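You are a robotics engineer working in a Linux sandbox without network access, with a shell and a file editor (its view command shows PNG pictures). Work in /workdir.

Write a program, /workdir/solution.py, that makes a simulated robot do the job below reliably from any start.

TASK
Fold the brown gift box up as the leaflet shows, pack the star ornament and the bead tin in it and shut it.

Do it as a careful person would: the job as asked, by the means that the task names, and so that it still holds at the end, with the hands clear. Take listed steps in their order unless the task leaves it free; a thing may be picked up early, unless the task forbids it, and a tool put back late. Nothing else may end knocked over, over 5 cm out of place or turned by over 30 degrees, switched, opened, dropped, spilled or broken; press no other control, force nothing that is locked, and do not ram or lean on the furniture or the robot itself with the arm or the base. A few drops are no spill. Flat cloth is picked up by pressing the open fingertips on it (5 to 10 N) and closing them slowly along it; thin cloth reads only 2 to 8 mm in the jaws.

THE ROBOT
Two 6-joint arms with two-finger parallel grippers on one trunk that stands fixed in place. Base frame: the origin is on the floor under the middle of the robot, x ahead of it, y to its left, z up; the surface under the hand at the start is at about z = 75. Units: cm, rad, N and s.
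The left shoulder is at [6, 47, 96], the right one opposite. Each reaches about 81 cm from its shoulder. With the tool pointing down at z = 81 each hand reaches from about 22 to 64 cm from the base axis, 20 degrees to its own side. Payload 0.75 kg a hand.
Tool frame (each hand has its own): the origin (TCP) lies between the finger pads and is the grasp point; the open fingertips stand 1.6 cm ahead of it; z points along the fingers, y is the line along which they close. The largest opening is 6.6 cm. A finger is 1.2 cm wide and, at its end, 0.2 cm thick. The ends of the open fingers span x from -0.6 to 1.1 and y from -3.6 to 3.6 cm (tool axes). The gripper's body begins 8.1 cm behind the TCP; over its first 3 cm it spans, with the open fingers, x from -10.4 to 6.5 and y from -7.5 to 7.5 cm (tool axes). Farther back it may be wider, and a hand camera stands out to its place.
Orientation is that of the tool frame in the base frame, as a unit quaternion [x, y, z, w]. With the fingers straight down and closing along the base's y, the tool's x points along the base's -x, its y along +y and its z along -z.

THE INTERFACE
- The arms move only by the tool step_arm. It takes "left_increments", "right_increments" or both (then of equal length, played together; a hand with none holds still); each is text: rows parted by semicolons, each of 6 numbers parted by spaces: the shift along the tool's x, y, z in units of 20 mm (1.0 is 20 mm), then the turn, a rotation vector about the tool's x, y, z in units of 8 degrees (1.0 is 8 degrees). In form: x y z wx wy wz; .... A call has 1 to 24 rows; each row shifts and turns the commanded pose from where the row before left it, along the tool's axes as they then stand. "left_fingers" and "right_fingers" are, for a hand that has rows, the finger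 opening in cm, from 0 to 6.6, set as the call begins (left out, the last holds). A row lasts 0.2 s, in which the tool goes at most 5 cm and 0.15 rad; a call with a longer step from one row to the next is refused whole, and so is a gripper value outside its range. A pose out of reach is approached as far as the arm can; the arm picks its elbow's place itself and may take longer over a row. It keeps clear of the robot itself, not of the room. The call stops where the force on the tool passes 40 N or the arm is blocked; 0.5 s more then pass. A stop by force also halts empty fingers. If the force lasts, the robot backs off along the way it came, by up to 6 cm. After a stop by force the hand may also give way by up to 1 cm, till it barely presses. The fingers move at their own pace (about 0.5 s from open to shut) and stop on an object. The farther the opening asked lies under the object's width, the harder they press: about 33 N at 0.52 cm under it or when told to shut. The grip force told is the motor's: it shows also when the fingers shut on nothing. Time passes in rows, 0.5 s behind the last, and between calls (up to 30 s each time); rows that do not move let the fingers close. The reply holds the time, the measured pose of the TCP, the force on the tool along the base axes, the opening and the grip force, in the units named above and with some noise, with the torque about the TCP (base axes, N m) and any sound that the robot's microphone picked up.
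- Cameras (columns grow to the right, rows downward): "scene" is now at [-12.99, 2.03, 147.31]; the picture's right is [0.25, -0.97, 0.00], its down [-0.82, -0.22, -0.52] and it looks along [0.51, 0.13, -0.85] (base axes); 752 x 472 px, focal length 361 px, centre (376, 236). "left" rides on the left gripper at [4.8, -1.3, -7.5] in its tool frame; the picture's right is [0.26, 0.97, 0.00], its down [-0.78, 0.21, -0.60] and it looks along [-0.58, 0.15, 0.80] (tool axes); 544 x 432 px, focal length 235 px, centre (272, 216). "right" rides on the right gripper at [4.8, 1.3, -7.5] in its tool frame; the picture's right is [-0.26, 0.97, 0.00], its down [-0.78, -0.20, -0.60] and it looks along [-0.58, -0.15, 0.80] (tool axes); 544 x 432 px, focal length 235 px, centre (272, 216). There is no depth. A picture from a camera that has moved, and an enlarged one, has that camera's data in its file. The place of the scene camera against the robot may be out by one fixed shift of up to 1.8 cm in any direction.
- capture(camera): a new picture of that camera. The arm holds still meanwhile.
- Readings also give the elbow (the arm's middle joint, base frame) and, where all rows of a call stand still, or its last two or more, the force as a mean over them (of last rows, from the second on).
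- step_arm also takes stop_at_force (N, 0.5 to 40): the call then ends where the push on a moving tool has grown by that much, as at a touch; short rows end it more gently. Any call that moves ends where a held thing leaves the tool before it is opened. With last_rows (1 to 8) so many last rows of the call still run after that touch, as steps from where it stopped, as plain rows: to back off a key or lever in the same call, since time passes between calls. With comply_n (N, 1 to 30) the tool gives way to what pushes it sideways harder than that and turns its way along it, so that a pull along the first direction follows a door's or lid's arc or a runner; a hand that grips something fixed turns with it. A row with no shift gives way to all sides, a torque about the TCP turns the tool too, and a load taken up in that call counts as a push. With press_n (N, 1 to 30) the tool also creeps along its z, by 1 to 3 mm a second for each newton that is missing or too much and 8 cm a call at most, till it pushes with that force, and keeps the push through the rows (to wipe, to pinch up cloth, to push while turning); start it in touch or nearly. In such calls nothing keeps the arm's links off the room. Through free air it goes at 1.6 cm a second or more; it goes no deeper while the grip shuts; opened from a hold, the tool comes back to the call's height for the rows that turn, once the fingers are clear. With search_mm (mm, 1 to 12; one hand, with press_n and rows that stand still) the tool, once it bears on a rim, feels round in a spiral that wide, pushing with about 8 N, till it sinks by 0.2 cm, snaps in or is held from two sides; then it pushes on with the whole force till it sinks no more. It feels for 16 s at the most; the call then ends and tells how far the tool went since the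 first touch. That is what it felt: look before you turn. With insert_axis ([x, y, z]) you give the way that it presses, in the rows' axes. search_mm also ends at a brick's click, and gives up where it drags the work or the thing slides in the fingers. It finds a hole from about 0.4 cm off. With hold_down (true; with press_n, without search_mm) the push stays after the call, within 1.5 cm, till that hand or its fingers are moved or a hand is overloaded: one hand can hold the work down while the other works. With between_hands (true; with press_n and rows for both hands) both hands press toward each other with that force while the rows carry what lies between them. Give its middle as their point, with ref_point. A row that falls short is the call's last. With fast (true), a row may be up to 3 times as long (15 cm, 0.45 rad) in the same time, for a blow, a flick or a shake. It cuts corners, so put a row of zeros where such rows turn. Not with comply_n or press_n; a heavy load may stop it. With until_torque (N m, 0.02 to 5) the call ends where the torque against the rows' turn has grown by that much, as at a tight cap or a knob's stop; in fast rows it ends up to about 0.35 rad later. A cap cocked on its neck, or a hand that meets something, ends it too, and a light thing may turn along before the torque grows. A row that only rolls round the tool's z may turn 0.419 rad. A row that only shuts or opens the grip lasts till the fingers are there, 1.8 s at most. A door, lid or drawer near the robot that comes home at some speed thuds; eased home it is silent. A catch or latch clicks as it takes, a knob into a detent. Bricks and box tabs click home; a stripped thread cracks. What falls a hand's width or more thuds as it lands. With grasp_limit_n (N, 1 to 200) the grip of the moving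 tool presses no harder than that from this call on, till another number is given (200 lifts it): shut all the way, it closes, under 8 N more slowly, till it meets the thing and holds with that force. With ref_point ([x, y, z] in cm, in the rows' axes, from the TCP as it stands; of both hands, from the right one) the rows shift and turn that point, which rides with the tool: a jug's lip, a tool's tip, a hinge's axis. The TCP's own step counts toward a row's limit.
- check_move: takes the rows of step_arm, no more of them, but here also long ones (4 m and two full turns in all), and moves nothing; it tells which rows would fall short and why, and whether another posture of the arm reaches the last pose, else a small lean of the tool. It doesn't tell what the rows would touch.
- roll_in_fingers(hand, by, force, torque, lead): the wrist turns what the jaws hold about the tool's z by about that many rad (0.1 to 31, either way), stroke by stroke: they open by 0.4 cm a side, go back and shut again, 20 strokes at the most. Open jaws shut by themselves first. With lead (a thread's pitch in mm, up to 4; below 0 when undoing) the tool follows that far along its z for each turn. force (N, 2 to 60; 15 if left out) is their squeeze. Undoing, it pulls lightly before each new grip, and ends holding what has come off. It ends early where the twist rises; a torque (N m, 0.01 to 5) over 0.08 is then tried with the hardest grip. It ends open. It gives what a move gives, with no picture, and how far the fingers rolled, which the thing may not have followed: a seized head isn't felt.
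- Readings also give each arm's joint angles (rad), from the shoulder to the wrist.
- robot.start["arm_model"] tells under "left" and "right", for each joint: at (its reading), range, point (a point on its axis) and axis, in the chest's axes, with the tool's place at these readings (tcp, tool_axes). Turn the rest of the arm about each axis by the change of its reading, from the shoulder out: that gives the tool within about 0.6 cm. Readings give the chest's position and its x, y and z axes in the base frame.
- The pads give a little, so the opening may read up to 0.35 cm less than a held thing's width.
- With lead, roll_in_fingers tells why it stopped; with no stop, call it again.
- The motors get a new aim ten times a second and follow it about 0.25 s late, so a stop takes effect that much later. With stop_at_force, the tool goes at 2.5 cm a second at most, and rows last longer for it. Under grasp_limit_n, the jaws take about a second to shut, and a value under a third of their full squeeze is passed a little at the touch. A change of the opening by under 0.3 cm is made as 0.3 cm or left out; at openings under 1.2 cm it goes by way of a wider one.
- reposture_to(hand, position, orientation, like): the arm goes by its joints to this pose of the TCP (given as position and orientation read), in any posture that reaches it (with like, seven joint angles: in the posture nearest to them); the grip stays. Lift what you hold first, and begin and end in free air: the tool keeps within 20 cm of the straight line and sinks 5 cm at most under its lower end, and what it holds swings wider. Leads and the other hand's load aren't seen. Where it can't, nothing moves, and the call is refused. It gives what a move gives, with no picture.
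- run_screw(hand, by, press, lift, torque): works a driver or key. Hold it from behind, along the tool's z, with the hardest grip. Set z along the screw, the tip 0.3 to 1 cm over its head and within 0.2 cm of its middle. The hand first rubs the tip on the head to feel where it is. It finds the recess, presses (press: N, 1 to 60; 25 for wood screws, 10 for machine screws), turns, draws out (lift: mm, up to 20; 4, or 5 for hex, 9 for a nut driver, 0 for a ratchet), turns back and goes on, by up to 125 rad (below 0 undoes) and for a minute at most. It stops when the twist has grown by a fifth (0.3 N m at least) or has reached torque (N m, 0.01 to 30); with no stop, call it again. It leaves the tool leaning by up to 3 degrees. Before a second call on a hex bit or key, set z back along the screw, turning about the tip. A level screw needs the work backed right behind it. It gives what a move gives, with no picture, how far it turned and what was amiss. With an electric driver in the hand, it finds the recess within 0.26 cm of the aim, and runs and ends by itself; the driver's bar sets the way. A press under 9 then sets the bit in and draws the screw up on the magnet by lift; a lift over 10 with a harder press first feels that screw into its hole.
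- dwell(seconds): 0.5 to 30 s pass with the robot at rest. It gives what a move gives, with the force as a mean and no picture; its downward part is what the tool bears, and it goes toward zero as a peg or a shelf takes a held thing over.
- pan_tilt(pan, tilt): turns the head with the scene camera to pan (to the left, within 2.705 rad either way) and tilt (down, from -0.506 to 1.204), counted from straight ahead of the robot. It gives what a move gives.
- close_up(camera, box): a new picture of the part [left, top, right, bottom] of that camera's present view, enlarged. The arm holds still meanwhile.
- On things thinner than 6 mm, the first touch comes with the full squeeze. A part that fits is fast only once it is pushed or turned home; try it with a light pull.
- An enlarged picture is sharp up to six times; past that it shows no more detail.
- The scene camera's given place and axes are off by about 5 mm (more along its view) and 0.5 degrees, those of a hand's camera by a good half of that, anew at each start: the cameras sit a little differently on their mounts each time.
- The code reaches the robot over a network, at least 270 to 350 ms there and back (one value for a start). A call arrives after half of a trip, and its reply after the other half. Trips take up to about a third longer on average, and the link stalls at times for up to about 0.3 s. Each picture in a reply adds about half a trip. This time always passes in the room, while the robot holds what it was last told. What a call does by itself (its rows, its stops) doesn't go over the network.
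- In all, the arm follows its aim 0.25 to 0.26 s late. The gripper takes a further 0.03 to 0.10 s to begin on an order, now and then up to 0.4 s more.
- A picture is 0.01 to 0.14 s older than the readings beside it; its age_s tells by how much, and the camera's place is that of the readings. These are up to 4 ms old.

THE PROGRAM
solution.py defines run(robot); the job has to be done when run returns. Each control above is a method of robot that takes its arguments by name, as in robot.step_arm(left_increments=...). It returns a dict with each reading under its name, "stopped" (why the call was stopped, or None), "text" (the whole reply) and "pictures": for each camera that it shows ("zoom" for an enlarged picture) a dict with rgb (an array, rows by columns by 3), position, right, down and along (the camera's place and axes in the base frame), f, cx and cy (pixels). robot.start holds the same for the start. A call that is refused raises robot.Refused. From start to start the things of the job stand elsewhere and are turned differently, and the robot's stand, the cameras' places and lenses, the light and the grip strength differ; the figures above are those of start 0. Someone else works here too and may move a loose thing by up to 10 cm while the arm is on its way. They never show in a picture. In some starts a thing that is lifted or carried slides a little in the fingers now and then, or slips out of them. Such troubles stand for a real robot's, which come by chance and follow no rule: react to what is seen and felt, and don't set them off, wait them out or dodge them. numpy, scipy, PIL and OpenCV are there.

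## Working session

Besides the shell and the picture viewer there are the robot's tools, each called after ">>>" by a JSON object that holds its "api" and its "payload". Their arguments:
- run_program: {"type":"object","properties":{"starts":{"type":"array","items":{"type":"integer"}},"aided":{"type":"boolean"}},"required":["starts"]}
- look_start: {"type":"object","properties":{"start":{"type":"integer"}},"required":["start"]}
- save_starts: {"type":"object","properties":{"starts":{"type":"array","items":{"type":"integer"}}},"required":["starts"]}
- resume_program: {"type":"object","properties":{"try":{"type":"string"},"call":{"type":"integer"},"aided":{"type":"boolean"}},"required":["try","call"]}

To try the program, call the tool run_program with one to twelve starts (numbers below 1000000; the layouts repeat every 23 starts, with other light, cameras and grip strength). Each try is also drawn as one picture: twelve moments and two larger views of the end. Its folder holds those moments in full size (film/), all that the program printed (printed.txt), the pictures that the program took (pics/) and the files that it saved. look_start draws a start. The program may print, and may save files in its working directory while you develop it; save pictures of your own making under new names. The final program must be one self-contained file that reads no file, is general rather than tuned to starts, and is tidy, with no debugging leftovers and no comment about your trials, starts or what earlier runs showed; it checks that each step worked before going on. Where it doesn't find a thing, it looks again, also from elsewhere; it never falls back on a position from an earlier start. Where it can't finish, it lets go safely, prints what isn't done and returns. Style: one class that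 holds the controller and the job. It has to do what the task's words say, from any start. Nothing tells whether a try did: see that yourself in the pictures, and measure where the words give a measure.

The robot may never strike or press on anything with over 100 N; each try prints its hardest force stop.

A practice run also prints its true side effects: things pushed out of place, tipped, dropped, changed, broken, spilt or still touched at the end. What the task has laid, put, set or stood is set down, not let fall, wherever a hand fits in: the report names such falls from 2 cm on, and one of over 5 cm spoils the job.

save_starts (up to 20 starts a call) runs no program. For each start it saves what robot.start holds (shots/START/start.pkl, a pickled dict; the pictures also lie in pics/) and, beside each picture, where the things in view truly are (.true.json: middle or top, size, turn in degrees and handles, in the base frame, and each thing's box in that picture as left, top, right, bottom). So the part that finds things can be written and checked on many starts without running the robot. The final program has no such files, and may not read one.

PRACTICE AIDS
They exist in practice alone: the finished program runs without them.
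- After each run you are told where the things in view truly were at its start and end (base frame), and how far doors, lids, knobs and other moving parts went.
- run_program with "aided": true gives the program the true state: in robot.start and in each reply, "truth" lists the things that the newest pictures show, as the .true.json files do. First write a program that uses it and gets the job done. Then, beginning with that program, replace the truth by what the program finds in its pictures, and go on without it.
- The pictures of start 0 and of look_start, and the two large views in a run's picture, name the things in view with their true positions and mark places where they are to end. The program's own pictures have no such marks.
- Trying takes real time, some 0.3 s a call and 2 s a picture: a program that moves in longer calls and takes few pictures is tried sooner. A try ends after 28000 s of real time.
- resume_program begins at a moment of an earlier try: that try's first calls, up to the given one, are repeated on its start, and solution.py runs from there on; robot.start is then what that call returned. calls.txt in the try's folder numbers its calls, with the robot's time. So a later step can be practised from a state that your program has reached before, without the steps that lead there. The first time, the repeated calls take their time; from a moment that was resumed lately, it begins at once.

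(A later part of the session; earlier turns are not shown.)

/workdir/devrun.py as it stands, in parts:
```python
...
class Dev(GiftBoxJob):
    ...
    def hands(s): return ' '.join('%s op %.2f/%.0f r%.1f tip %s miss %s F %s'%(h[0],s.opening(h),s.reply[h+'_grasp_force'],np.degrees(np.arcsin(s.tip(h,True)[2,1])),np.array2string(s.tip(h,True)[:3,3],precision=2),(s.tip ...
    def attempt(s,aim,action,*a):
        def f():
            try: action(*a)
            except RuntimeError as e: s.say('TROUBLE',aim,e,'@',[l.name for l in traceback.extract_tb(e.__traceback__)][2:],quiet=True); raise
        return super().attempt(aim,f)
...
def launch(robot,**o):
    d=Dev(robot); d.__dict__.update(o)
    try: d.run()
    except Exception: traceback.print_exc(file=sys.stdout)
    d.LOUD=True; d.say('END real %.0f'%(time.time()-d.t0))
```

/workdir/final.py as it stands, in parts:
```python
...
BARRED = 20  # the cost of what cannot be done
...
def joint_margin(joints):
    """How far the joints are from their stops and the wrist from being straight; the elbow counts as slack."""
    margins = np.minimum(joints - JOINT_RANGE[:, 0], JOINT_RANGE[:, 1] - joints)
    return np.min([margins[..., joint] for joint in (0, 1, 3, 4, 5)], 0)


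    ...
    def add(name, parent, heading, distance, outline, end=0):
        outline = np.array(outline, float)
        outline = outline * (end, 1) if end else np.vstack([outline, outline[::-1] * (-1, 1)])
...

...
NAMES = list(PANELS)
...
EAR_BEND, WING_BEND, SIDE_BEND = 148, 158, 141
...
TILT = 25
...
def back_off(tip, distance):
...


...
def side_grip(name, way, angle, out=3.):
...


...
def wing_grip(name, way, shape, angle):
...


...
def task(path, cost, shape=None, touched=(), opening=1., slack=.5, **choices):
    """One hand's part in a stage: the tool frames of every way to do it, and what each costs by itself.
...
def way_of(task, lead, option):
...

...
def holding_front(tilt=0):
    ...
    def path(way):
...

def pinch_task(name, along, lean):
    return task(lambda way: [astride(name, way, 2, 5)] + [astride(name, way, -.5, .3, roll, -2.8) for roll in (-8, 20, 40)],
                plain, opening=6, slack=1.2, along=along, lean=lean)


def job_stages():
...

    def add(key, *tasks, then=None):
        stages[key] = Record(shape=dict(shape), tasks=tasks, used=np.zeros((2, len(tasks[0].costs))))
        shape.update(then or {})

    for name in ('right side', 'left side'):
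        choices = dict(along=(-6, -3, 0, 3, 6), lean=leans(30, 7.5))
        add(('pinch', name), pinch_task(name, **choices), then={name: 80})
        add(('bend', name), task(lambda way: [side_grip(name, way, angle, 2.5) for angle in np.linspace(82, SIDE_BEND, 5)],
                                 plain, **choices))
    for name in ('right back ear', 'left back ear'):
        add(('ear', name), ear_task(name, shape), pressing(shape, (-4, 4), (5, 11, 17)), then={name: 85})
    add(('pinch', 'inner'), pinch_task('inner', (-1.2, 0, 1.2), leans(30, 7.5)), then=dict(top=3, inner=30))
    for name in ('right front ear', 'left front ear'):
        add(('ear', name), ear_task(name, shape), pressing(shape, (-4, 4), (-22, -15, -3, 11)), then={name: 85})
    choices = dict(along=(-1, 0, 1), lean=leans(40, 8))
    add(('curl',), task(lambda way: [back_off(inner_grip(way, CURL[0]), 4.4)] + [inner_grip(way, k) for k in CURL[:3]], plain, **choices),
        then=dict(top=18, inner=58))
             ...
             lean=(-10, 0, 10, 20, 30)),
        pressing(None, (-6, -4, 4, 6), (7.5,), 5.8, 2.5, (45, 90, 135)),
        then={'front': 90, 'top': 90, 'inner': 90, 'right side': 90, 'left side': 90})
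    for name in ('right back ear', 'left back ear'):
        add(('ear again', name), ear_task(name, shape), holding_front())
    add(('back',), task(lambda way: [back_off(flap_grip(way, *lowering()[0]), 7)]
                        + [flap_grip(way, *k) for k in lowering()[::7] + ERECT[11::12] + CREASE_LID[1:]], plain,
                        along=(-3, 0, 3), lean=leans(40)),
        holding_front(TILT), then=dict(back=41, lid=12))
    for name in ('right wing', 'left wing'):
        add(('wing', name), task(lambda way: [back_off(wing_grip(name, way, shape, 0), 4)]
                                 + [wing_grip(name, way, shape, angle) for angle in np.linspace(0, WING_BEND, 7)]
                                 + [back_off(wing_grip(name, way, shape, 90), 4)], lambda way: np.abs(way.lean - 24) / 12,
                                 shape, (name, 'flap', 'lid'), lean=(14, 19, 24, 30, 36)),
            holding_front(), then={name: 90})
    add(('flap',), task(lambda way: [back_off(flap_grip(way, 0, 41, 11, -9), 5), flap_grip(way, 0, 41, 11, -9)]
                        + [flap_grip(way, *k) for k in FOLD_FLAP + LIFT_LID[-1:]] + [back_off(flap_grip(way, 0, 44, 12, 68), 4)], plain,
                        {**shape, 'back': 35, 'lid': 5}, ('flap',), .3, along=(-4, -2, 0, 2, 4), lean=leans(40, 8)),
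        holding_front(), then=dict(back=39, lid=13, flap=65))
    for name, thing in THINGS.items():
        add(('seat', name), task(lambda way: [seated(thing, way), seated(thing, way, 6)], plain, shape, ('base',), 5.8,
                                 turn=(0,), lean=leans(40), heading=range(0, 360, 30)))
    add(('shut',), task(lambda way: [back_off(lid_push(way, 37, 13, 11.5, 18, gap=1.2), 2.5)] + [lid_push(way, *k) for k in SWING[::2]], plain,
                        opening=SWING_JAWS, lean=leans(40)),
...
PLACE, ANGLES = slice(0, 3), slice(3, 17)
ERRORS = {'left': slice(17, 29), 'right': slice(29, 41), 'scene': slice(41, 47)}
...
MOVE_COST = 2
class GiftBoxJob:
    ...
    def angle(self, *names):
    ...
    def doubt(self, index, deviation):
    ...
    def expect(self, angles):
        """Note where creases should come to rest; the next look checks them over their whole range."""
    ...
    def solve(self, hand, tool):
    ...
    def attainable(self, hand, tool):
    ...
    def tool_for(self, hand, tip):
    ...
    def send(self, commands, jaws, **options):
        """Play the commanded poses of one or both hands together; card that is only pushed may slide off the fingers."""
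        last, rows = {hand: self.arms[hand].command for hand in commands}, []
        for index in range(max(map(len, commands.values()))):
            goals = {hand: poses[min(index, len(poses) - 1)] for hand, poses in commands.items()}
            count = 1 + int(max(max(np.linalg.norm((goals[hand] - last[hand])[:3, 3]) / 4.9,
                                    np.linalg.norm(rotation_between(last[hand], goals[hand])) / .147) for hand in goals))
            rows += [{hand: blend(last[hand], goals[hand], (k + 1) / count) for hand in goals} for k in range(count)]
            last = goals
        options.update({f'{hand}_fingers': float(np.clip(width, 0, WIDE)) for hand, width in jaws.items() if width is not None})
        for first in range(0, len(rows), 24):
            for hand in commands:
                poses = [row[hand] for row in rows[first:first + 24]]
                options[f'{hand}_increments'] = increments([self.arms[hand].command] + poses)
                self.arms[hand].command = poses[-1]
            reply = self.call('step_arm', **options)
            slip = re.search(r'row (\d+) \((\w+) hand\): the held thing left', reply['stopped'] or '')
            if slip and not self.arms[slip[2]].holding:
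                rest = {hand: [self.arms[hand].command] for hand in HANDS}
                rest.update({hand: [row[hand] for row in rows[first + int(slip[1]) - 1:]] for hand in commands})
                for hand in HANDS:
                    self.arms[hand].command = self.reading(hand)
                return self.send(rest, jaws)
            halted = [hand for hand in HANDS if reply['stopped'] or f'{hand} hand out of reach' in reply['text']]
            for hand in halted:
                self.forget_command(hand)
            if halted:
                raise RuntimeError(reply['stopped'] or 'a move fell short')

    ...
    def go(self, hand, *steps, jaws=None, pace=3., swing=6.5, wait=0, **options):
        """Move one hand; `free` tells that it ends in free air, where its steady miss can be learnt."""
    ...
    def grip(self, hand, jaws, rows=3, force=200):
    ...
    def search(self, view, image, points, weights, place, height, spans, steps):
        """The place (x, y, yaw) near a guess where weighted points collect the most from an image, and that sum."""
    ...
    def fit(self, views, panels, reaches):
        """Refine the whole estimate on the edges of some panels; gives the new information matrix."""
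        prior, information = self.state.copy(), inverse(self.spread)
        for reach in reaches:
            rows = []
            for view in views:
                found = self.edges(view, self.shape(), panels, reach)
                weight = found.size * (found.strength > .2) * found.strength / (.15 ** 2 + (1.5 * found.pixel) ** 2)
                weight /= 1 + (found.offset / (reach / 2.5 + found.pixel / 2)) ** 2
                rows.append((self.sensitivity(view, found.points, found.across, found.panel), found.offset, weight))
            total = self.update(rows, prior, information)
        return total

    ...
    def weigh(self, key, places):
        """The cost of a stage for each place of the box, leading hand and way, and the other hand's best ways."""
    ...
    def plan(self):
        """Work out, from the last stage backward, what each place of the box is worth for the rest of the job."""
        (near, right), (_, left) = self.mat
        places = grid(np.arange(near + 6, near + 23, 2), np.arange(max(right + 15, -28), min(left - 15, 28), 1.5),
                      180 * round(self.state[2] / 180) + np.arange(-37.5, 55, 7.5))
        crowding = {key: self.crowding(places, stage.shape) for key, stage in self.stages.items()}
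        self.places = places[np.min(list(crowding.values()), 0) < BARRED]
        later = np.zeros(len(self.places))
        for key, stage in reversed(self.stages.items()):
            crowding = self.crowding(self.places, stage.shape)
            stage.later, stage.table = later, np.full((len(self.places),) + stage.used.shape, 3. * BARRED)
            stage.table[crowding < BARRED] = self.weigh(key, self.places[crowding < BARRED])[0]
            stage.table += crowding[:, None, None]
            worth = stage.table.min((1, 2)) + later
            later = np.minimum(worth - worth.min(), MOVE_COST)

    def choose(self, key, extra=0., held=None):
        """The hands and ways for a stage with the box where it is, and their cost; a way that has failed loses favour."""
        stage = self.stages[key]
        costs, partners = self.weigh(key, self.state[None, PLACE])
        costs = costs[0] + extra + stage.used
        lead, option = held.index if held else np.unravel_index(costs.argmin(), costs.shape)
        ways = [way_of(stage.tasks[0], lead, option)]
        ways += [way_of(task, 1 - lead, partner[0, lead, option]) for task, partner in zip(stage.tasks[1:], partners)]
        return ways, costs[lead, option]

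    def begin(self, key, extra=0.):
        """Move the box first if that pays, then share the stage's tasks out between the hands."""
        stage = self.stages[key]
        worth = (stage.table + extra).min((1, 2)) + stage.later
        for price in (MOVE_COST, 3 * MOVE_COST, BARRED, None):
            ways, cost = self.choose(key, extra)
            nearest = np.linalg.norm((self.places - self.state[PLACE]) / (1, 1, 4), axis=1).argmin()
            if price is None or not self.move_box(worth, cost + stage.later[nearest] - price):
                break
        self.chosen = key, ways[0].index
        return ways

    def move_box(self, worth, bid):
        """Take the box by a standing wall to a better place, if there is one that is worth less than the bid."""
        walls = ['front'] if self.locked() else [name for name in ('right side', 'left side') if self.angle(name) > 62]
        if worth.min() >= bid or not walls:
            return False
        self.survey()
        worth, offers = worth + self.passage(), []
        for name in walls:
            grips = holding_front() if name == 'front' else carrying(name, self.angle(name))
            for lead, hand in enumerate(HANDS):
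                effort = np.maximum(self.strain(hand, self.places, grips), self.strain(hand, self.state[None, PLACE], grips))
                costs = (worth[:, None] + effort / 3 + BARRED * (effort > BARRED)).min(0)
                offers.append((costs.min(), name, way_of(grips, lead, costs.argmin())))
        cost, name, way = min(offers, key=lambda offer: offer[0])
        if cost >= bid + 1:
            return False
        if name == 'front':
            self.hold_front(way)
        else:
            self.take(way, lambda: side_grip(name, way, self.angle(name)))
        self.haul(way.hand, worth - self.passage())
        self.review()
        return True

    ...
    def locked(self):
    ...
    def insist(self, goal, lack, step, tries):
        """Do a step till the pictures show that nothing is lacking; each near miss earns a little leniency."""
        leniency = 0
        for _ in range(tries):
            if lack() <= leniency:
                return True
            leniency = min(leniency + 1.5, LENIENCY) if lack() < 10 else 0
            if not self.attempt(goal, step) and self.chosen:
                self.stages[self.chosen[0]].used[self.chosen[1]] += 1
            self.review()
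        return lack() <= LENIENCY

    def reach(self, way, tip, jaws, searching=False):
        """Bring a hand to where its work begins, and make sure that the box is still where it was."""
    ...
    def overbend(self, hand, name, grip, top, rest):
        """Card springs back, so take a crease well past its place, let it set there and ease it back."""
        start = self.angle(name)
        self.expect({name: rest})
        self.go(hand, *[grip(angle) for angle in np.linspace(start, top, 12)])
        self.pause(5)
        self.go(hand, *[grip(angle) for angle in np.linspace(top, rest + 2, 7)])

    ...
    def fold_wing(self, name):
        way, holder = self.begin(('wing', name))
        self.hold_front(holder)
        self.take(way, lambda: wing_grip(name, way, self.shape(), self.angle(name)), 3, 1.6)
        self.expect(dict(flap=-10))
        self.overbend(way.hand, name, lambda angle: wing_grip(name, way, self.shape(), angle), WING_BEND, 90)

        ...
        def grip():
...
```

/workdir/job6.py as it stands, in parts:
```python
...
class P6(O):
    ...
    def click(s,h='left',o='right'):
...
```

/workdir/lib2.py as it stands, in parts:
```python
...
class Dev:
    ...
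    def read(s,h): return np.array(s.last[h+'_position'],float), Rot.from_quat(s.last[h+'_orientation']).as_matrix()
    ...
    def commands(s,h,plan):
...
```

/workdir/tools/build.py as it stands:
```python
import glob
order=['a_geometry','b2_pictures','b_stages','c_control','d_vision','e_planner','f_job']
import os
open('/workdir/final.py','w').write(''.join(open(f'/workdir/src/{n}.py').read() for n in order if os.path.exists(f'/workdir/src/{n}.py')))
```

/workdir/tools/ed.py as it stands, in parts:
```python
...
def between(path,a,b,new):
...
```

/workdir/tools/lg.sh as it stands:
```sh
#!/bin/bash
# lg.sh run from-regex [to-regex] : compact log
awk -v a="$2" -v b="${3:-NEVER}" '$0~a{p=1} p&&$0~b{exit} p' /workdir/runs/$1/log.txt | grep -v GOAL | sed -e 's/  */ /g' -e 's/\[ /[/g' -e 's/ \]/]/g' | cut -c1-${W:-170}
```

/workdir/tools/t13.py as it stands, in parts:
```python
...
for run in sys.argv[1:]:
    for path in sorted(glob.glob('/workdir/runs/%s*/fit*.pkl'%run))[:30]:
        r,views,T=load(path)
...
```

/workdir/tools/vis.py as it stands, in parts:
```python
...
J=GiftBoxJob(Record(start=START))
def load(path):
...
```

>>> {"api": "resume_program", "payload": {"try": "072_start3", "call": 418, "aided": true}}

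```text
start 3: the program ran to its end; ended at 1116 s after 84 calls; force stops 0; side effects: none; picture: runs/075_start3/film.png
truly, at the start (base frame, cm): brown gift box middle [41.7, -22.1, 75.1], turned -147.0 degrees; star ornament middle [38.1, 6.4, 76.4], turned -69.0 degrees; brown gift box inside top [41.8, -22.3, 75.3], turned -147.0 degrees; bead tin middle [47.2, 8.3, 76.4], turned -79.0 degrees; brown gift box right side middle [33.2, -27.7, 75.1], turned to -0.0 degrees (shut 90.0, open 0.0); brown gift box right back ear middle [39.1, -36.6, 75.1], turned to 0.0 degrees (shut 90.0, open 0.0); brown gift box back wall middle [47.6, -31.1, 75.1], turned to -0.0 degrees (shut 90.0, open 0.0); brown gift box right front ear middle [27.3, -18.7, 75.1], turned to -0.0 degrees (shut 90.0, open 0.0); brown gift box right lid wing middle [45.8, -44.9, 75.1], turned to 0.0 degrees (shut 90.0, open 0.0); brown gift box front wall middle [35.9, -13.1, 75.1], turned to -0.0 degrees (shut 90.0, open 0.0); brown gift box lid middle [53.2, -39.6, 75.1], turned to 0.0 degrees (shut 90.0, open 0.0); brown gift box left side middle [50.3, -16.5, 75.1], turned to -0.0 degrees (shut 90.0, open 0.0); brown gift box left back ear middle [56.1, -25.4, 75.1], turned to 0.0 degrees (shut 90.0, open 0.0); brown gift box wall top middle [34.3, -10.7, 75.1], turned to -0.0 degrees (shut 90.0, open 0.0); paint dabber middle [39.0, -54.5, 78.9], turned 90.0 degrees; brown gift box inner wall middle [32.7, -8.3, 75.1], turned to 0.0 degrees (shut 90.0, open 0.0)
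truly, at the end (base frame, cm): brown gift box middle [37.6, -13.1, 75.1], turned -135.0 degrees; star ornament middle [38.1, 6.4, 76.4], turned -69.0 degrees; brown gift box inside top [37.7, -13.2, 75.3], turned -135.0 degrees; bead tin middle [47.2, 8.3, 76.4], turned -79.0 degrees; paint dabber middle [39.0, -54.5, 78.9], turned 90.0 degrees; folded yellow t-shirt middle [40.0, 26.5, 78.1], turned -89.0 degrees; folded red t-shirt middle [41.0, 26.9, 76.0], turned -91.0 degrees; brown gift box right back ear middle [40.0, -22.2, 77.7], turned to 83.9 degrees (shut 90.0, open 0.0); brown gift box right side middle [32.2, -18.5, 77.7], turned to 89.2 degrees (shut 90.0, open 0.0); brown gift box right lid wing middle [46.2, -34.6, 75.2], turned to 0.6 degrees (shut 90.0, open 0.0); orange beaker middle [49.0, -56.0, 77.3], turned 90.0 degrees; brown gift box back wall middle [45.2, -20.6, 75.1], turned to 0.0 degrees (shut 90.0, open 0.0); brown gift box lid middle [52.5, -27.8, 75.1], turned to -0.0 degrees (shut 90.0, open 0.0); brown gift box wall top middle [32.0, -7.5, 80.3], turned to 87.7 degrees (shut 90.0, open 0.0); brown gift box left back ear middle [46.8, -15.4, 77.7], turned to 82.9 degrees (shut 90.0, open 0.0); brown gift box inner wall middle [32.3, -7.8, 77.8], turned to 91.5 degrees (shut 90.0, open 0.0)
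truly, parts that move: brown gift box right side turns from 90 (shut) to 0 (open) degrees: -0 at the start, -0 to 89.3 on the way, 89.2 at the end; brown gift box right back ear turns from 90 (shut) to 0 (open) degrees: 0 at the start, 0 to 86.7 on the way, 83.9 at the end; brown gift box back wall turns from 90 (shut) to 0 (open) degrees: -0 at the start, -1.1 to 0.2 on the way, 0 at the end; brown gift box right front ear turns from 90 (shut) to 0 (open) degrees: -0 at the start, -0 to 90 on the way, 89.6 at the end; brown gift box right lid wing turns from 90 (shut) to 0 (open) degrees: 0 at the start, 0 to 0.6 on the way, 0.6 at the end; brown gift box front wall turns from 90 (shut) to 0 (open) degrees: -0 at the start, -0 to 90.6 on the way, 89.4 at the end; brown gift box lid turns from 90 (shut) to 0 (open) degrees: 0 at the start, -0.2 to 0.2 on the way, -0 at the end; brown gift box left side turns from 90 (shut) to 0 (open) degrees: -0 at the start, -0 to 90.5 on the way, 89.2 at the end
Not done: fold the right back ear clear of the back; fold the left back ear clear of the back; fold the back up; fold the right wing in; fold the left wing in; fold the flap in; pack the star ornament; pack the bead tin; shut the lid
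[502 1115s] END real 133
```

```bash
cd /workdir; W=250 tools/lg.sh 075_start3 "BEGIN roll" | sed -e 's/ r[-0-9.]* tip/ /g' | awk 'NR==1||NR>19'
```

```text
[431 1011s] BEGIN roll [37.7 -12.9 45.] cost 2.8 ['left 2.5 30 0', 'right 0 180', 'right -6 7.5 4 180 45 0']
[470 1064s] peek 14 go [37.5 -13. 45.] 0 front=90 inner=131 | r op 4.82/0  [0.01 -8.21 4.33] miss [-0. -0.2 0.1] F [0 -1 14] l op 1.69/4  [2.19 7.46 3.27] miss [-0.3 0.1 0.2] F [1 9 7]
[472 1066s] peek 15 go [37.5 -13. 45.] 0 top=32 | r op 4.81/0  [0. -8.22 4.32] miss [-0. -0.2 0.1] F [0 -2 13] l op 1.47/9  [2.18 7.55 3.23] miss [-0.3 0.1 0.5] F [2 2 11]
[474 1069s] peek 16 go [37.5 -13. 45.] 0 top=41 inner=128 | r op 4.80/0  [-0. -8.23 4.31] miss [-0.1 -0.2 0.1] F [-1 -2 14] l op 1.21/16  [2.18 7.67 3.2] miss [-0.3 -0.2 0.8] F [0 -4 3]
[476 1071s] peek 17 go [37.5 -13. 45.] 0 top=51 inner=125 | r op 4.78/0  [-0.01 -8.24 4.29] miss [-0.1 -0.2 0.1] F [0 -1 13] l op 0.93/33  [2.17 7.78 3.2] miss [-0.3 -0.1 0.8] F [0 -2 4]
[479 1079s] fit 55 r 0s true [37.6 -13.1 45.] perr [0.2 -0.1 0.] TILT1 | front=90(-2) top=58(-3) inner=121(+4) Rs=89(+4) Rf=90(-4) Rb=84(+4) Ls=90(-1) Lf=90(-3)
[481 1082s] move l op 0.78/33  [2.2 7.92 3.15] miss [-0.3 -0.1 0.7] F [-1 -2 1] r op 0.00/19  [-6.15 7.52 6.3] miss [-0.1 0. -0.2] F [-1 0 2]
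[482 1083s] move l op 0.78/33  [2.2 7.92 3.15] miss [-0.3 -0.1 0.7] F [1 -2 1] r op 0.00/19  [-6.04 7.51 6.4] miss [-0. 0. -0.1] F [1 2 -1]
[484 1085s] peek 18 go [37.6 -13.1 45.] 1 | l op 0.78/33  [2.21 7.9 3.14] miss [-0.3 -0.2 0.7] F [1 -1 0] r op 0.00/19  [-6.04 7.41 5.43] miss [-0. -0.1 0.] F [0 -1 17]
[486 1087s] peek 19 go [37.6 -13.1 45.] 0 top=69 inner=111 | l op 0.87/10  [2.2 7.87 3.01] miss [0. 0.1 -0.2] F [1 3 8] r op 0.00/19  [-6.05 7.29 5.31] miss [-0. -0.2 -0.1] F [1 0 13]
[487 1090s] TEXT heard: click, click
[488 1090s] peek 20 go [37.6 -13.1 45.] 0 top=82 inner=99 Ls=89 | l op 0.88/10  [2.3 7.96 1.53] miss [0.1 0.2 -1.3] F [1 1 16] r op 0.00/19  [-6.07 7.24 5.21] miss [-0.1 -0.3 -0.2] F [1 0 18]
[490 1092s] peek 21 go [37.6 -13.1 45.] 0 | l op 0.88/10  [2.28 7.93 1.52] miss [-0. -0. -0.] F [2 10 5] r op 0.00/19  [-6.09 7.24 5.21] miss [-0.1 -0.3 -0.2] F [1 -1 19]
[492 1094s] peek 22 go [37.6 -13.1 45.] 0 | l op 2.49/0  [2.19 7.77 1.51] miss [-0.1 -0.2 -0.] F [1 3 2] r op 0.00/19  [-6.09 7.24 5.2] miss [-0.1 -0.3 -0.2] F [1 0 19]
[494 1098s] peek 23 go [37.6 -13.1 45.] 0 top=88 inner=93 | l op 2.49/0  [2.18 7.77 1.48] miss [-0.1 -0.2 -0.] F [1 3 1] r op 0.00/19  [-6.09 7.21 5.11] miss [-0.1 -0.3 -0.3] F [3 0 25]
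[502 1115s] fit 56 slr 4s true [37.6 -13.1 45.] perr [0.1 -0. 0.] | front=89(-1) Rs=89(+4) Rb=84(+3) Ls=89(+1)
[502 1115s] END real 133
```

```bash
cd /workdir; for s in 2 4; do W=200 tools/lg.sh 072_start$s "BEGIN wing left" | grep -v move | head -7; grep "GOAL fold the left wing" runs/072_start$s/log.txt | head -1; done; grep -n "TROUBLE" runs/072_start1/log.txt | cut -c1-200; W=200 tools/lg.sh 072_start1 "BEGIN bend" | head -12
```

```text
[502 1133s] BEGIN wing left wing [37.8 -5.3 0.3] cost 1.0 ['right 19 180', 'left 0 0 0']
[505 1139s] fit 57 ls 0s true [38.3 -5.2 0.] perr [-0.5 -0.1 0.4] | inner=97(+10)
[513 1154s] fit 58 r 0s true [38.3 -5.1 0.] perr [-0.5 -0.1 0.6] | inner=98(+8)
[519 1162s] TROUBLE fold the left wing in the right arm cannot reach that far @ ['fold_wing', 'overbend', 'go', 'interpolate']
[527 1179s] fit 59 slr 3s true [38.3 -5.1 0.] perr [-0.4 -0. 0.4] | inner=98(+9) flap=-4(-1) Lw=1(+1)
[527 1179s] BEGIN wing left wing [37.9 -5.1 0.4] cost 1.4 ['right 14 180', 'left 0 0 0']
[530 1188s] fit 60 ls 0s true [38.3 -5.1 0.] perr [-0.4 -0. 0.5] | inner=98(+11)
[485 1098s] GOAL fold the left wing in lack 88 real 761
[446 1049s] BEGIN wing left wing [37.9 -2.4 7.7] cost 1.4 ['right 19 180', 'left 0 0 0']
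[449 1055s] fit 53 ls 0s true [38. -2.5 8.] perr [-0.1 0.1 -0.2] | inner=93(+13) Rf=90(+3)
[457 1069s] fit 54 r 0s true [38. -2.4 8.] perr [-0.1 0.1 -0.2] | inner=94(+11) Rf=90(+3)
[463 1078s] TROUBLE fold the left wing in the right arm cannot reach that far @ ['fold_wing', 'overbend', 'go', 'interpolate']
[470 1094s] fit 55 slr 3s true [38. -2.4 8.] perr [-0.1 0.1 -0.3] | inner=94(+16) flap=-6(+0) Rf=90(+3) Lw=1(+0)
[470 1094s] BEGIN wing left wing [37.9 -2.3 7.7] cost 2.3 ['right 14 180', 'left 0 0 0']
[473 1102s] fit 56 ls 0s true [38. -2.4 8.] perr [-0.1 0.1 -0.3] | inner=94(+19)
[431 1017s] GOAL fold the left wing in lack 88 real 724
82:[117 296s] TROUBLE fold the left side up the right arm cannot reach that far @ ['fold_side', 'take', 'reach', 'travel']
86:[118 296s] TROUBLE fold the left side up the right arm cannot reach that far @ ['fold_side', 'take', 'reach', 'travel']
305:[462 996s] TROUBLE fold the front up and roll it in the tabs have not clicked @ ['fold_front', 'roll_front']
363:[542 1142s] TROUBLE fold the front up and roll it in the tabs have not clicked @ ['fold_front', 'roll_front']
428:[630 1296s] TROUBLE fold the front up and roll it in the tabs have not clicked @ ['fold_front', 'roll_front']
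430:[632 1299s] TROUBLE let go a move fell short @ ['go', 'play', 'play', 'send', 'send']
440:[648 1337s] TROUBLE fold the back up the left jaws hold 0.0 cm @ ['fold_back', 'hold_front', 'take', 'seize']
449:[664 1364s] TROUBLE fold the back up the right jaws hold 0.0 cm @ ['fold_back', 'begin', 'begin', 'move_box', 'hold_front', 'take', 'seize']
458:[678 1390s] TROUBLE fold the back up the right jaws hold 0.0 cm @ ['fold_back', 'begin', 'begin', 'move_box', 'hold_front', 'take', 'seize']
467:[692 1414s] TROUBLE fold the back up the right jaws hold 0.0 cm @ ['fold_back', 'begin', 'begin', 'move_box', 'hold_front', 'take', 'seize']
[117 296s] BEGIN bend left side [42.4 -15.9 7.4] cost 0.6 ['right 0 0 180']
[117 296s] TROUBLE fold the left side up the right arm cannot reach that far @ ['fold_side', 'take', 'reach', 'travel']
[118 296s] fit 16 s 0s true [42.9 -16. 7.] perr [-0.5 0.1 0.3] | 
[118 296s] BEGIN bend left side [42.4 -15.9 7.3] cost 0.9 ['right 6 -7.5 180']
[118 296s] TROUBLE fold the left side up the right arm cannot reach that far @ ['fold_side', 'take', 'reach', 'travel']
[119 296s] fit 17 s 0s true [42.9 -16. 7.] perr [-0.4 0.1 0.3] | 
[119 296s] BEGIN ear right back ear [42.5 -15.9 7.3] cost 0.5 ['right 0 180', 'left -4 17 4 45 135 180']
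[122 304s] fit 18 ls 0s true [42.9 -16. 7.] perr [-0.6 0.3 0.5] | 
[124 307s] move l op 0.00/26 r3.9 tip [-4.05 17.15 0.93] miss [-0.1 0.1 -0.2] F [1 -2 -2]
[125 308s] move l op 0.00/26 r4.0 tip [-3.92 16.84 1.51] miss [0.1 -0.2 0.4] F [-1 2 -1]
[126 309s] move l op 0.00/26 r3.8 tip [-4.12 17.24 0.51] miss [-0.1 0.2 -0.6] F [0 0 1]
[127 311s] move l op 0.00/26 r3.7 tip [-4.15 17.35 -0.02] miss [-0.1 0.4 -0.3] F [-2 2 7]
```

```bash
cd /workdir; cat > /tmp/w.py <<'EOF'
import sys; sys.path.insert(0,'/workdir/tools')
from vis import *
np.set_printoptions(precision=2,suppress=True,linewidth=200)
for run,n in (('072_start2',58),('072_start4',54)):
    r=pickle.load(open(f'/workdir/runs/{run}/fit{n:03d}.pkl','rb')); J.state=r['after'].copy()
    print(run,{k:round(v) for k,v in J.shape().items() if k in('back','lid','left wing')},J.state[ERRORS['right']])
    J.arms['right'].flip=180
    for shape in (J.shape(),dict(back=41,lid=12)):
        for a in np.linspace(0,158,12):
            q,sl=J.solve('right',J.tool_for('right',wing_grip('left wing',Record(lean=19),shape,a)))
            print(round(a),q,'%.1f %.2f'%(sl,joint_margin(q)))
        print()
EOF
python /tmp/w.py
```

```text
072_start2 {'back': 39, 'lid': 8, 'left wing': 1} [ 0.28 -0.25 -0.1   0.    0.   -0.   -0.02 -0.01  0.01  0.06  0.02 -0.03]
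0 [ 0.18  0.7   1.34  0.71  1.43 -0.19] 9.9 0.52
14 [ 0.22  0.67  1.33  0.64  1.42 -0.36] 9.6 0.55
29 [ 0.26  0.63  1.35  0.57  1.38 -0.54] 9.9 0.59
43 [ 0.3   0.57  1.39  0.52  1.32 -0.73] 10.7 0.65
57 [ 0.34  0.5   1.47  0.47  1.23 -0.92] 12.0 0.72
72 [ 0.37  0.43  1.56  0.43  1.13 -1.13] 13.7 0.79
86 [ 0.4   0.36  1.67  0.41  1.01 -1.34] 15.9 0.77
101 [ 0.42  0.29  1.78  0.41  0.88 -1.58] 18.3 0.64
115 [ 0.43  0.22  1.9   0.45  0.75 -1.85] 20.9 0.51
129 [ 0.43  0.17  2.01  0.55  0.62 -2.18] 23.5 0.38
144 [ 0.41  0.14  2.12  0.73  0.52 -2.61] 26.1 0.28
158 [0.38 0.13 2.2  1.   0.48 3.14] 28.3 -0.09

0 [ 0.24  0.68  1.29  0.62  1.44 -0.06] 9.1 0.54
14 [ 0.28  0.66  1.27  0.55  1.44 -0.23] 8.6 0.56
29 [ 0.32  0.63  1.27  0.48  1.41 -0.41] 8.7 0.59
43 [ 0.36  0.58  1.31  0.41  1.36 -0.59] 9.4 0.64
57 [ 0.4   0.52  1.38  0.36  1.28 -0.78] 10.5 0.70
72 [ 0.44  0.45  1.47  0.31  1.18 -0.98] 12.1 0.77
86 [ 0.47  0.38  1.58  0.27  1.07 -1.18] 14.1 0.83
101 [ 0.5   0.31  1.7   0.25  0.94 -1.4 ] 16.5 0.70
115 [ 0.51  0.24  1.82  0.26  0.8  -1.64] 19.0 0.56
129 [ 0.51  0.18  1.93  0.31  0.67 -1.92] 21.7 0.43
144 [ 0.5   0.14  2.04  0.43  0.54 -2.29] 24.3 0.30
158 [ 0.47  0.11  2.14  0.65  0.46 -2.76] 26.6 0.22

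072_start4 {'back': 39, 'lid': 10, 'left wing': 1} [ 0.12  0.26 -0.21  0.    0.    0.    0.01 -0.    0.   -0.02  0.01  0.02]
0 [ 0.25  0.88  0.97  0.74  1.6  -0.11] 4.5 0.34
14 [ 0.29  0.85  0.95  0.67  1.6  -0.3 ] 4.3 0.37
29 [ 0.33  0.81  0.98  0.6   1.56 -0.5 ] 4.6 0.41
43 [ 0.36  0.74  1.05  0.54  1.49 -0.71] 5.5 0.48
57 [ 0.39  0.66  1.16  0.49  1.4  -0.92] 6.9 0.56
72 [ 0.42  0.58  1.28  0.45  1.28 -1.14] 8.7 0.64
86 [ 0.45  0.5   1.41  0.43  1.15 -1.37] 10.9 0.72
101 [ 0.46  0.42  1.55  0.43  1.01 -1.61] 13.4 0.77
115 [ 0.47  0.35  1.68  0.46  0.87 -1.88] 16.1 0.63
129 [ 0.46  0.29  1.81  0.54  0.74 -2.2 ] 18.7 0.50
144 [ 0.44  0.25  1.92  0.68  0.63 -2.59] 21.2 0.39
158 [ 0.41  0.23  2.01  0.89  0.57 -3.06] 23.2 -0.01

0 [ 0.28  0.87  0.93  0.68  1.62 -0.04] 4.0 0.35
14 [ 0.32  0.86  0.9   0.61  1.62 -0.23] 3.8 0.36
29 [ 0.36  0.82  0.93  0.54  1.59 -0.43] 4.0 0.40
43 [ 0.4   0.75  1.    0.48  1.52 -0.64] 4.8 0.47
57 [ 0.43  0.68  1.1   0.42  1.43 -0.85] 6.1 0.54
72 [ 0.46  0.6   1.22  0.38  1.32 -1.06] 7.9 0.62
86 [ 0.49  0.51  1.36  0.35  1.19 -1.28] 10.0 0.71
101 [ 0.51  0.43  1.5   0.34  1.05 -1.52] 12.4 0.79
115 [ 0.51  0.35  1.63  0.35  0.9  -1.77] 15.1 0.66
129 [ 0.51  0.29  1.76  0.41  0.77 -2.07] 17.7 0.53
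144 [ 0.49  0.25  1.88  0.53  0.65 -2.43] 20.2 0.41
158 [ 0.46  0.22  1.97  0.72  0.57 -2.88] 22.4 0.17
```

```bash
cd /workdir; python - <<'EOF'
import pickle
s=pickle.load(open('/workdir/shots/0/start.pkl','rb'))
for j in s['arm_model']['right']['joints'] if 'joints' in s['arm_model']['right'] else s['arm_model']['right']: print(j if isinstance(j,str) else j.get('range'))
EOF
cat > /tmp/e1.py <<'EOF'
import sys; sys.path.insert(0,'/workdir/tools'); from ed import *
sub(B,"""task(lambda way: [side_grip(name, way, angle, 2.5) for angle in np.linspace(82, SIDE_BEND, 5)],
                                 plain, **choices))""","""task(lambda way: [back_off(side_grip(name, way, 72), 4.6)]
                                 + [side_grip(name, way, angle, 2.5) for angle in np.linspace(72, SIDE_BEND, 5)], plain, **choices))""")
sub(B,"""def pinch_task(""",'''def wing_task(name, shape):
    return task(lambda way: [back_off(wing_grip(name, way, shape, shape.get(name, 0)), 4)]
                + [wing_grip(name, way, shape, angle) for angle in np.linspace(shape.get(name, 0), WING_BEND, 7)]
                + [back_off(wing_grip(name, way, shape, 90), 4)], lambda way: np.abs(way.lean - 24) / 12,
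                shape, (name, 'flap', 'lid'), lean=(14, 19, 24, 30, 36))


def pinch_task(''')
between(B,"        add(('wing', name), task(","    add(('flap',)","        add(('wing', name), wing_task(name, shape), holding_front(), then={name: 90})\n")
sub(B,"holding_front(TILT), then=dict(back=41, lid=12))","holding_front(TILT), then=dict(back=40, lid=10))")
sub(B,"tasks=tasks, used=np.zeros((2, len(tasks[0].costs))))","tasks=list(tasks), failures=[])")
between(E,"        for key, stage in reversed(self.stages.items()):","    def move_box(",'''        for key, stage in reversed(self.stages.items()):
            self.tabulate(key)
            stage.later, worth = later, stage.table.min((1, 2)) + later
            later = np.minimum(worth - worth.min(), MOVE_COST)

    def tabulate(self, key):
        stage = self.stages[key]
        crowding = self.crowding(self.places, stage.shape)
        stage.table = np.full((len(self.places), 2, len(stage.tasks[0].costs)), 3. * BARRED)
        stage.table[crowding < BARRED] = self.weigh(key, self.places[crowding < BARRED])[0]
        stage.table += crowding[:, None, None]

    def disfavour(self, key, places):
        """A way that has failed costs more, and so does its hand near the place where it failed."""
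        costs = np.zeros((len(places),) + self.stages[key].table.shape[1:])
        for place, (lead, option) in self.stages[key].failures:
            costs[:, lead] += 1.2 * np.exp(-(((places - place) / (4, 4, 12)) ** 2).sum(1))[:, None]
            costs[:, lead, option] += 1
        return costs

    def choose(self, key, extra=0., held=None):
        """The hands and ways for a stage with the box where it is, and their cost."""
        stage, here = self.stages[key], self.state[None, PLACE]
        costs, partners = self.weigh(key, here)
        costs = (costs + extra + self.disfavour(key, here))[0]
        lead, option = held.index if held else np.unravel_index(costs.argmin(), costs.shape)
        ways = [way_of(stage.tasks[0], lead, option)]
        ways += [way_of(task, 1 - lead, partner[0, lead, option]) for task, partner in zip(stage.tasks[1:], partners)]
        return ways, costs[lead, option]

    def begin(self, key, extra=0.):
        """Move the box first if that pays, then share the stage's tasks out between the hands."""
        stage = self.stages[key]
        worth = (stage.table + extra + self.disfavour(key, self.places)).min((1, 2)) + stage.later
        for price in (MOVE_COST, 3 * MOVE_COST, BARRED, None):
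            ways, cost = self.choose(key, extra)
            nearest = np.linalg.norm((self.places - self.state[PLACE]) / (1, 1, 4), axis=1).argmin()
            if price is None or not self.move_box(worth, cost + stage.later[nearest] - price):
                break
        self.chosen = stage, (self.state[PLACE].copy(), ways[0].index)
        return ways

''')
sub(F,"""            if not self.attempt(goal, step) and self.chosen:
                self.stages[self.chosen[0]].used[self.chosen[1]] += 1
""","""            self.chosen = None
            if not self.attempt(goal, step) and self.chosen:
                self.chosen[0].failures.append(self.chosen[1])
""")
sub(F,"""        start = self.angle(name)
        self.expect({name: rest})
        self.go(hand, *[grip(angle) for angle in np.linspace(start, top, 12)])
""","""        start = self.angle(name)
        top = next((angle for angle in range(top, top - 12, -2) if self.attainable(hand, self.tool_for(hand, grip(angle + 1)))), top)
        self.expect({name: rest})
        self.go(hand, *[grip(angle) for angle in np.linspace(start, top, 12)])
""")
sub(F,"""        way, holder = self.begin(('wing', name))
""","""        self.stages['wing', name].tasks[0] = wing_task(name, self.shape())
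        self.tabulate(('wing', name))
        way, holder = self.begin(('wing', name))
""")
sub(D,"""        for view in views:
            self.doubt(ERRORS[view.camera], 0 if""","""        for index in [ANGLES.start + NAMES.index(name) - 1 for name in ('top', 'inner')] * self.locked():
            self.spread[index] = self.spread[:, index] = 0
            self.state[index], self.spread[index, index] = 90, .1
        for view in views:
            self.doubt(ERRORS[view.camera], 0 if""")
EOF
python /tmp/e1.py; python tools/build.py; grep -n "used" src/*.py devrun.py tools/dry.py; cat tools/dry.py | head -70
```

```text
at
range
point
axis
slides
tcp
tool_axes
src/c_control.py:123:        except self.robot.Refused as refusal:
src/c_control.py:124:            raise RuntimeError(f'{control} was refused: {refusal}') from None
src/c_control.py:269:        except self.robot.Refused:
devrun.py:37:        if not ok: s.say('route refused')
tools/dry.py:14:    class Refused(Exception): pass
"""kinematic dry run of final.py with perfect vision: python tools/dry.py starts..."""
import sys,pickle,json,time,os; sys.path.insert(0,'/workdir')
os.environ['OMP_NUM_THREADS']=os.environ['OPENBLAS_NUM_THREADS']='1'
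import numpy as np
from final import *
np.set_printoptions(precision=1,suppress=True,linewidth=200)
def truth(s):
    T={}
    for c in ('scene','left','right'):
        t=json.load(open(f'/workdir/shots/{s}/pics/000_{c}.true.json'))
        for k in (t if isinstance(t,list) else t['things']): T[k['name']]=k
    return T
class Robot:
    class Refused(Exception): pass
    def __init__(s,n):
        s.start=pickle.load(open(f'/workdir/shots/{n}/start.pkl','rb')); s.T=truth(n)
        s.now={k:v for k,v in s.start.items() if k!='pictures'}; s.now['text']='time_s'; s.now['stopped']=None; s.t=0; s.calls=0; s.pics=0
    def step_arm(s,**a):
        for h in HANDS:
            if h+'_increments' in a:
                p=np.array(s.now[h+'_position']); R=Rotation.from_quat(s.now[h+'_orientation']); rows=a[h+'_increments'].split(';'); assert len(rows)<=24
                for r in rows:
                    v=np.array(r.split(),float); assert np.linalg.norm(v[:3])<2.5 and np.linalg.norm(v[3:])*8<8.59
                    p=p+R.apply(2*v[:3]); R=R*Rotation.from_rotvec(np.radians(8*v[3:]))
                s.now[h+'_position']=p.tolist(); s.now[h+'_orientation']=R.as_quat().tolist()
                if h+'_fingers' in a: assert 0<=a[h+'_fingers']<=6.6; s.now[h+'_opening']=max(.2,a[h+'_fingers'])
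        s.t+=len(rows)*.2+.85; s.calls+=1; return dict(s.now)
    def capture(s,camera): s.t+=.5; s.pics+=1; return dict(s.now,pictures={camera:s.start['pictures'][camera]})
    def dwell(s,seconds): s.t+=seconds; s.calls+=1; return dict(s.now)
    def check_move(s,**a): return dict(text='')
    def pan_tilt(s,**a): return dict(s.now)
V=os.environ.get('V')
class Dry(GiftBoxJob):
    def compensate(s,hand,joints,force):
        super().compensate(hand,joints,force); return forward(hand,joints)[-1]
    def snap(s,*a): s.robot.pics+=1
    clicks=property(lambda s:1,lambda s,v:None)
    def look_down(s): return None,True
    def refit(s,*a,**k): s.unsure.clear()
    def seize(s,hand,*a,**k): super().seize(hand,-1,9)
    def survey(s):
        if s.mat is None or not s.clutter:
            keep=s.state.copy(); s.state[PLACE]=0; super().survey(); s.state=keep
            T=s.robot.T; b=dict(centre=(np.array(T['bead tin']['centre'])+T['star ornament']['centre'])/2,yaw=T['bead tin']['yaw']); s.clutter=[block((-4.5,-9.5,-1),(4.5,9.5,2.4),shift(*b['centre'][:2],75)@rz(b['yaw']))]
            s.obstacles=s.clutter+s.obstacles
        return True
    def sight_box(s,*a):
        b=s.robot.T['brown gift box']; s.state[PLACE]=*b['centre'][:2],b['yaw']%360-180; return 1
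    def find_thing(s,name,view,guess,spans):
        if spans[0]==4: return Record(place=np.array(guess),height=75.3)
        t=s.robot.T[name]; return Record(place=np.array([*t['centre'][:2],t['yaw']]),height=75.6)
    def plan(s):
        t=time.time(); super().plan(); print(' plan %.0fs'%(time.time()-t),len(s.places),'mat',s.mat.ravel(),'box',s.state[PLACE]); s.worst=[]
    def begin(s,key,extra=0.):
        ways=super().begin(key,extra); c=s.weigh(key,s.state[None,PLACE])[0][0][ways[0].index]; s.worst.append((round(float(c),1),key))
        if V: print('  ',key,s.state[PLACE],'cost %.1f best %.1f'%(c,s.stages[key].table.min()),[' '.join(str(v) for k,v in vars(w).items() if k!='index') for w in ways])
        return ways
    def haul(s,hand,*a):
        p=s.state[PLACE].copy(); super().haul(hand,*a); s.hauls=getattr(s,'hauls',0)+1
        if V: print('   haul',hand,p,'->',s.state[PLACE])
if __name__=='__main__':
    for n in sys.argv[1:]:
        print('start',n); t=time.time(); r=Robot(int(n)); d=Dry(r); d.run()
        print(' robot time %.0f calls %d pics %d real %.0f hauls %d'%(r.t,r.calls,r.pics,time.time()-t,getattr(d,'hauls',0)),'worst',sorted(d.worst)[::-1][:5],flush=True)
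```

```bash
cd /workdir; nproc; python - <<'EOF'
import pickle
s=pickle.load(open('/workdir/shots/0/start.pkl','rb'))
print(s['arm_model']['right']['range'])
EOF
for g in "1 2" "3 4" "11 13" "15 16"; do (python tools/dry.py $g > /tmp/dry_${g// /_}.txt 2>&1 &) ; done; sleep 170; cat /tmp/dry_*.txt | cut -c1-260
```

```text
2
[[-3.05433, 3.05433], [-1.81514, 1.22173], [0.0, 0.0], [0.03491, 3.10669], [-3.05433, 3.05433], [-1.8326, 2.19911], [-3.05433, 3.05433]]
start 11
 plan 107s 1354 mat [ 26.  -54.   72.5  10.5] box [ 44.2 -23.8  22. ]
The box is folded, packed and shut.
 robot time 1000 calls 379 pics 89 real 151 hauls 9 worst [(4.3, ('ear', 'right front ear')), (3.7, ('roll',)), (3.0, ('ear', 'left front ear')), (2.2, ('wing', 'left wing')), (2.2, ('back',))]
start 15
 plan 92s 1551 mat [ 34.  -50.5  81.   14.5] box [ 48.1 -17.   12. ]
The box is folded, packed and shut.
 robot time 1033 calls 386 pics 89 real 135 hauls 9 worst [(6.0, ('ear', 'left front ear')), (4.2, ('roll',)), (3.7, ('ear', 'right front ear')), (2.6, ('shut',)), (2.6, ('back',))]
start 1
 plan 79s 1627 mat [ 33.  -47.5  79.   16.5] box [ 50.9 -16.5   4. ]
The box is folded, packed and shut.
 robot time 1064 calls 401 pics 95 real 140 hauls 12 worst [(4.1, ('ear', 'left front ear')), (3.6, ('roll',)), (3.5, ('ear', 'right front ear')), (2.5, ('back',)), (2.3, ('flap',))]
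start 3
 plan 90s 1514 mat [ 27.5 -51.5  75.   14. ] box [ 41.7 -22.1  33. ]
The box is folded, packed and shut.
 robot time 1000 calls 379 pics 89 real 135 hauls 9 worst [(4.1, ('ear', 'right front ear')), (2.8, ('roll',)), (2.2, ('ear', 'left front ear')), (2.1, ('push',)), (2.0, ('flap',))]
```

```bash
cd /workdir; pkill -f tools/dry.py; cat > solution.py <<'EOF'
import sys; sys.path.insert(0,'/workdir')
from devrun import launch
def run(robot): launch(robot,REPAIR=False)
EOF
cat > tools/sum.py <<'EOF'
"""sum.py runprefix : per start, attempts per goal, troubles and gross estimate errors"""
import sys,glob,re
for d in sorted(glob.glob('/workdir/runs/%s*'%sys.argv[1])):
    try: L=open(d+'/log.txt').read().split('\n')
    except FileNotFoundError: continue
    seq=[]; out=[]
    for l in L:
        m=re.search(r'GOAL (.*) lack (-?\d+)',l)
        if m:
            g=''.join(w[0] if w in('right','left') else w[:5]+'' for w in m[1].split() if w not in('fold','the','in','up','and','it','of','wall','roll'))
            if seq and seq[-1][0]==g: seq[-1][1].append(m[2])
            else: seq.append([g,[m[2]]])
        if 'TROUBLE' in l or 'TEXT' in l and 'click' not in l and 'held thing' not in l: out.append(re.sub(r"[\[\]']",'',l)[:150])
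        if ' fit ' in l and 'perr' in l:
            e=[x for x in re.findall(r'(\w+)=(-?\d+)\(([+-]\d+)\)',l) if abs(int(x[2]))>9 and x[0] not in('top','inner')]
            p=[float(x) for x in re.search(r'perr \[(.*?)\]',l)[1].split()]
            if e or max(abs(p[0]),abs(p[1]))>1.2 or abs(p[2])>3: out.append(re.sub(' +',' ',l)[:150])
    print('==',d.split('/')[-1],L[-2][:40],'hauls',sum('haul' in l for l in L)); print('  ',' '.join(g+('(%s)'%','.join(k) if len(k)>1 else '') for g,k in seq if len(k)>1 or seq[-1][0]==g))
    for o in out[:int(sys.argv[2]) if len(sys.argv)>2 else 10]: print('    ',o)
EOF
```

```text
(no output)
```

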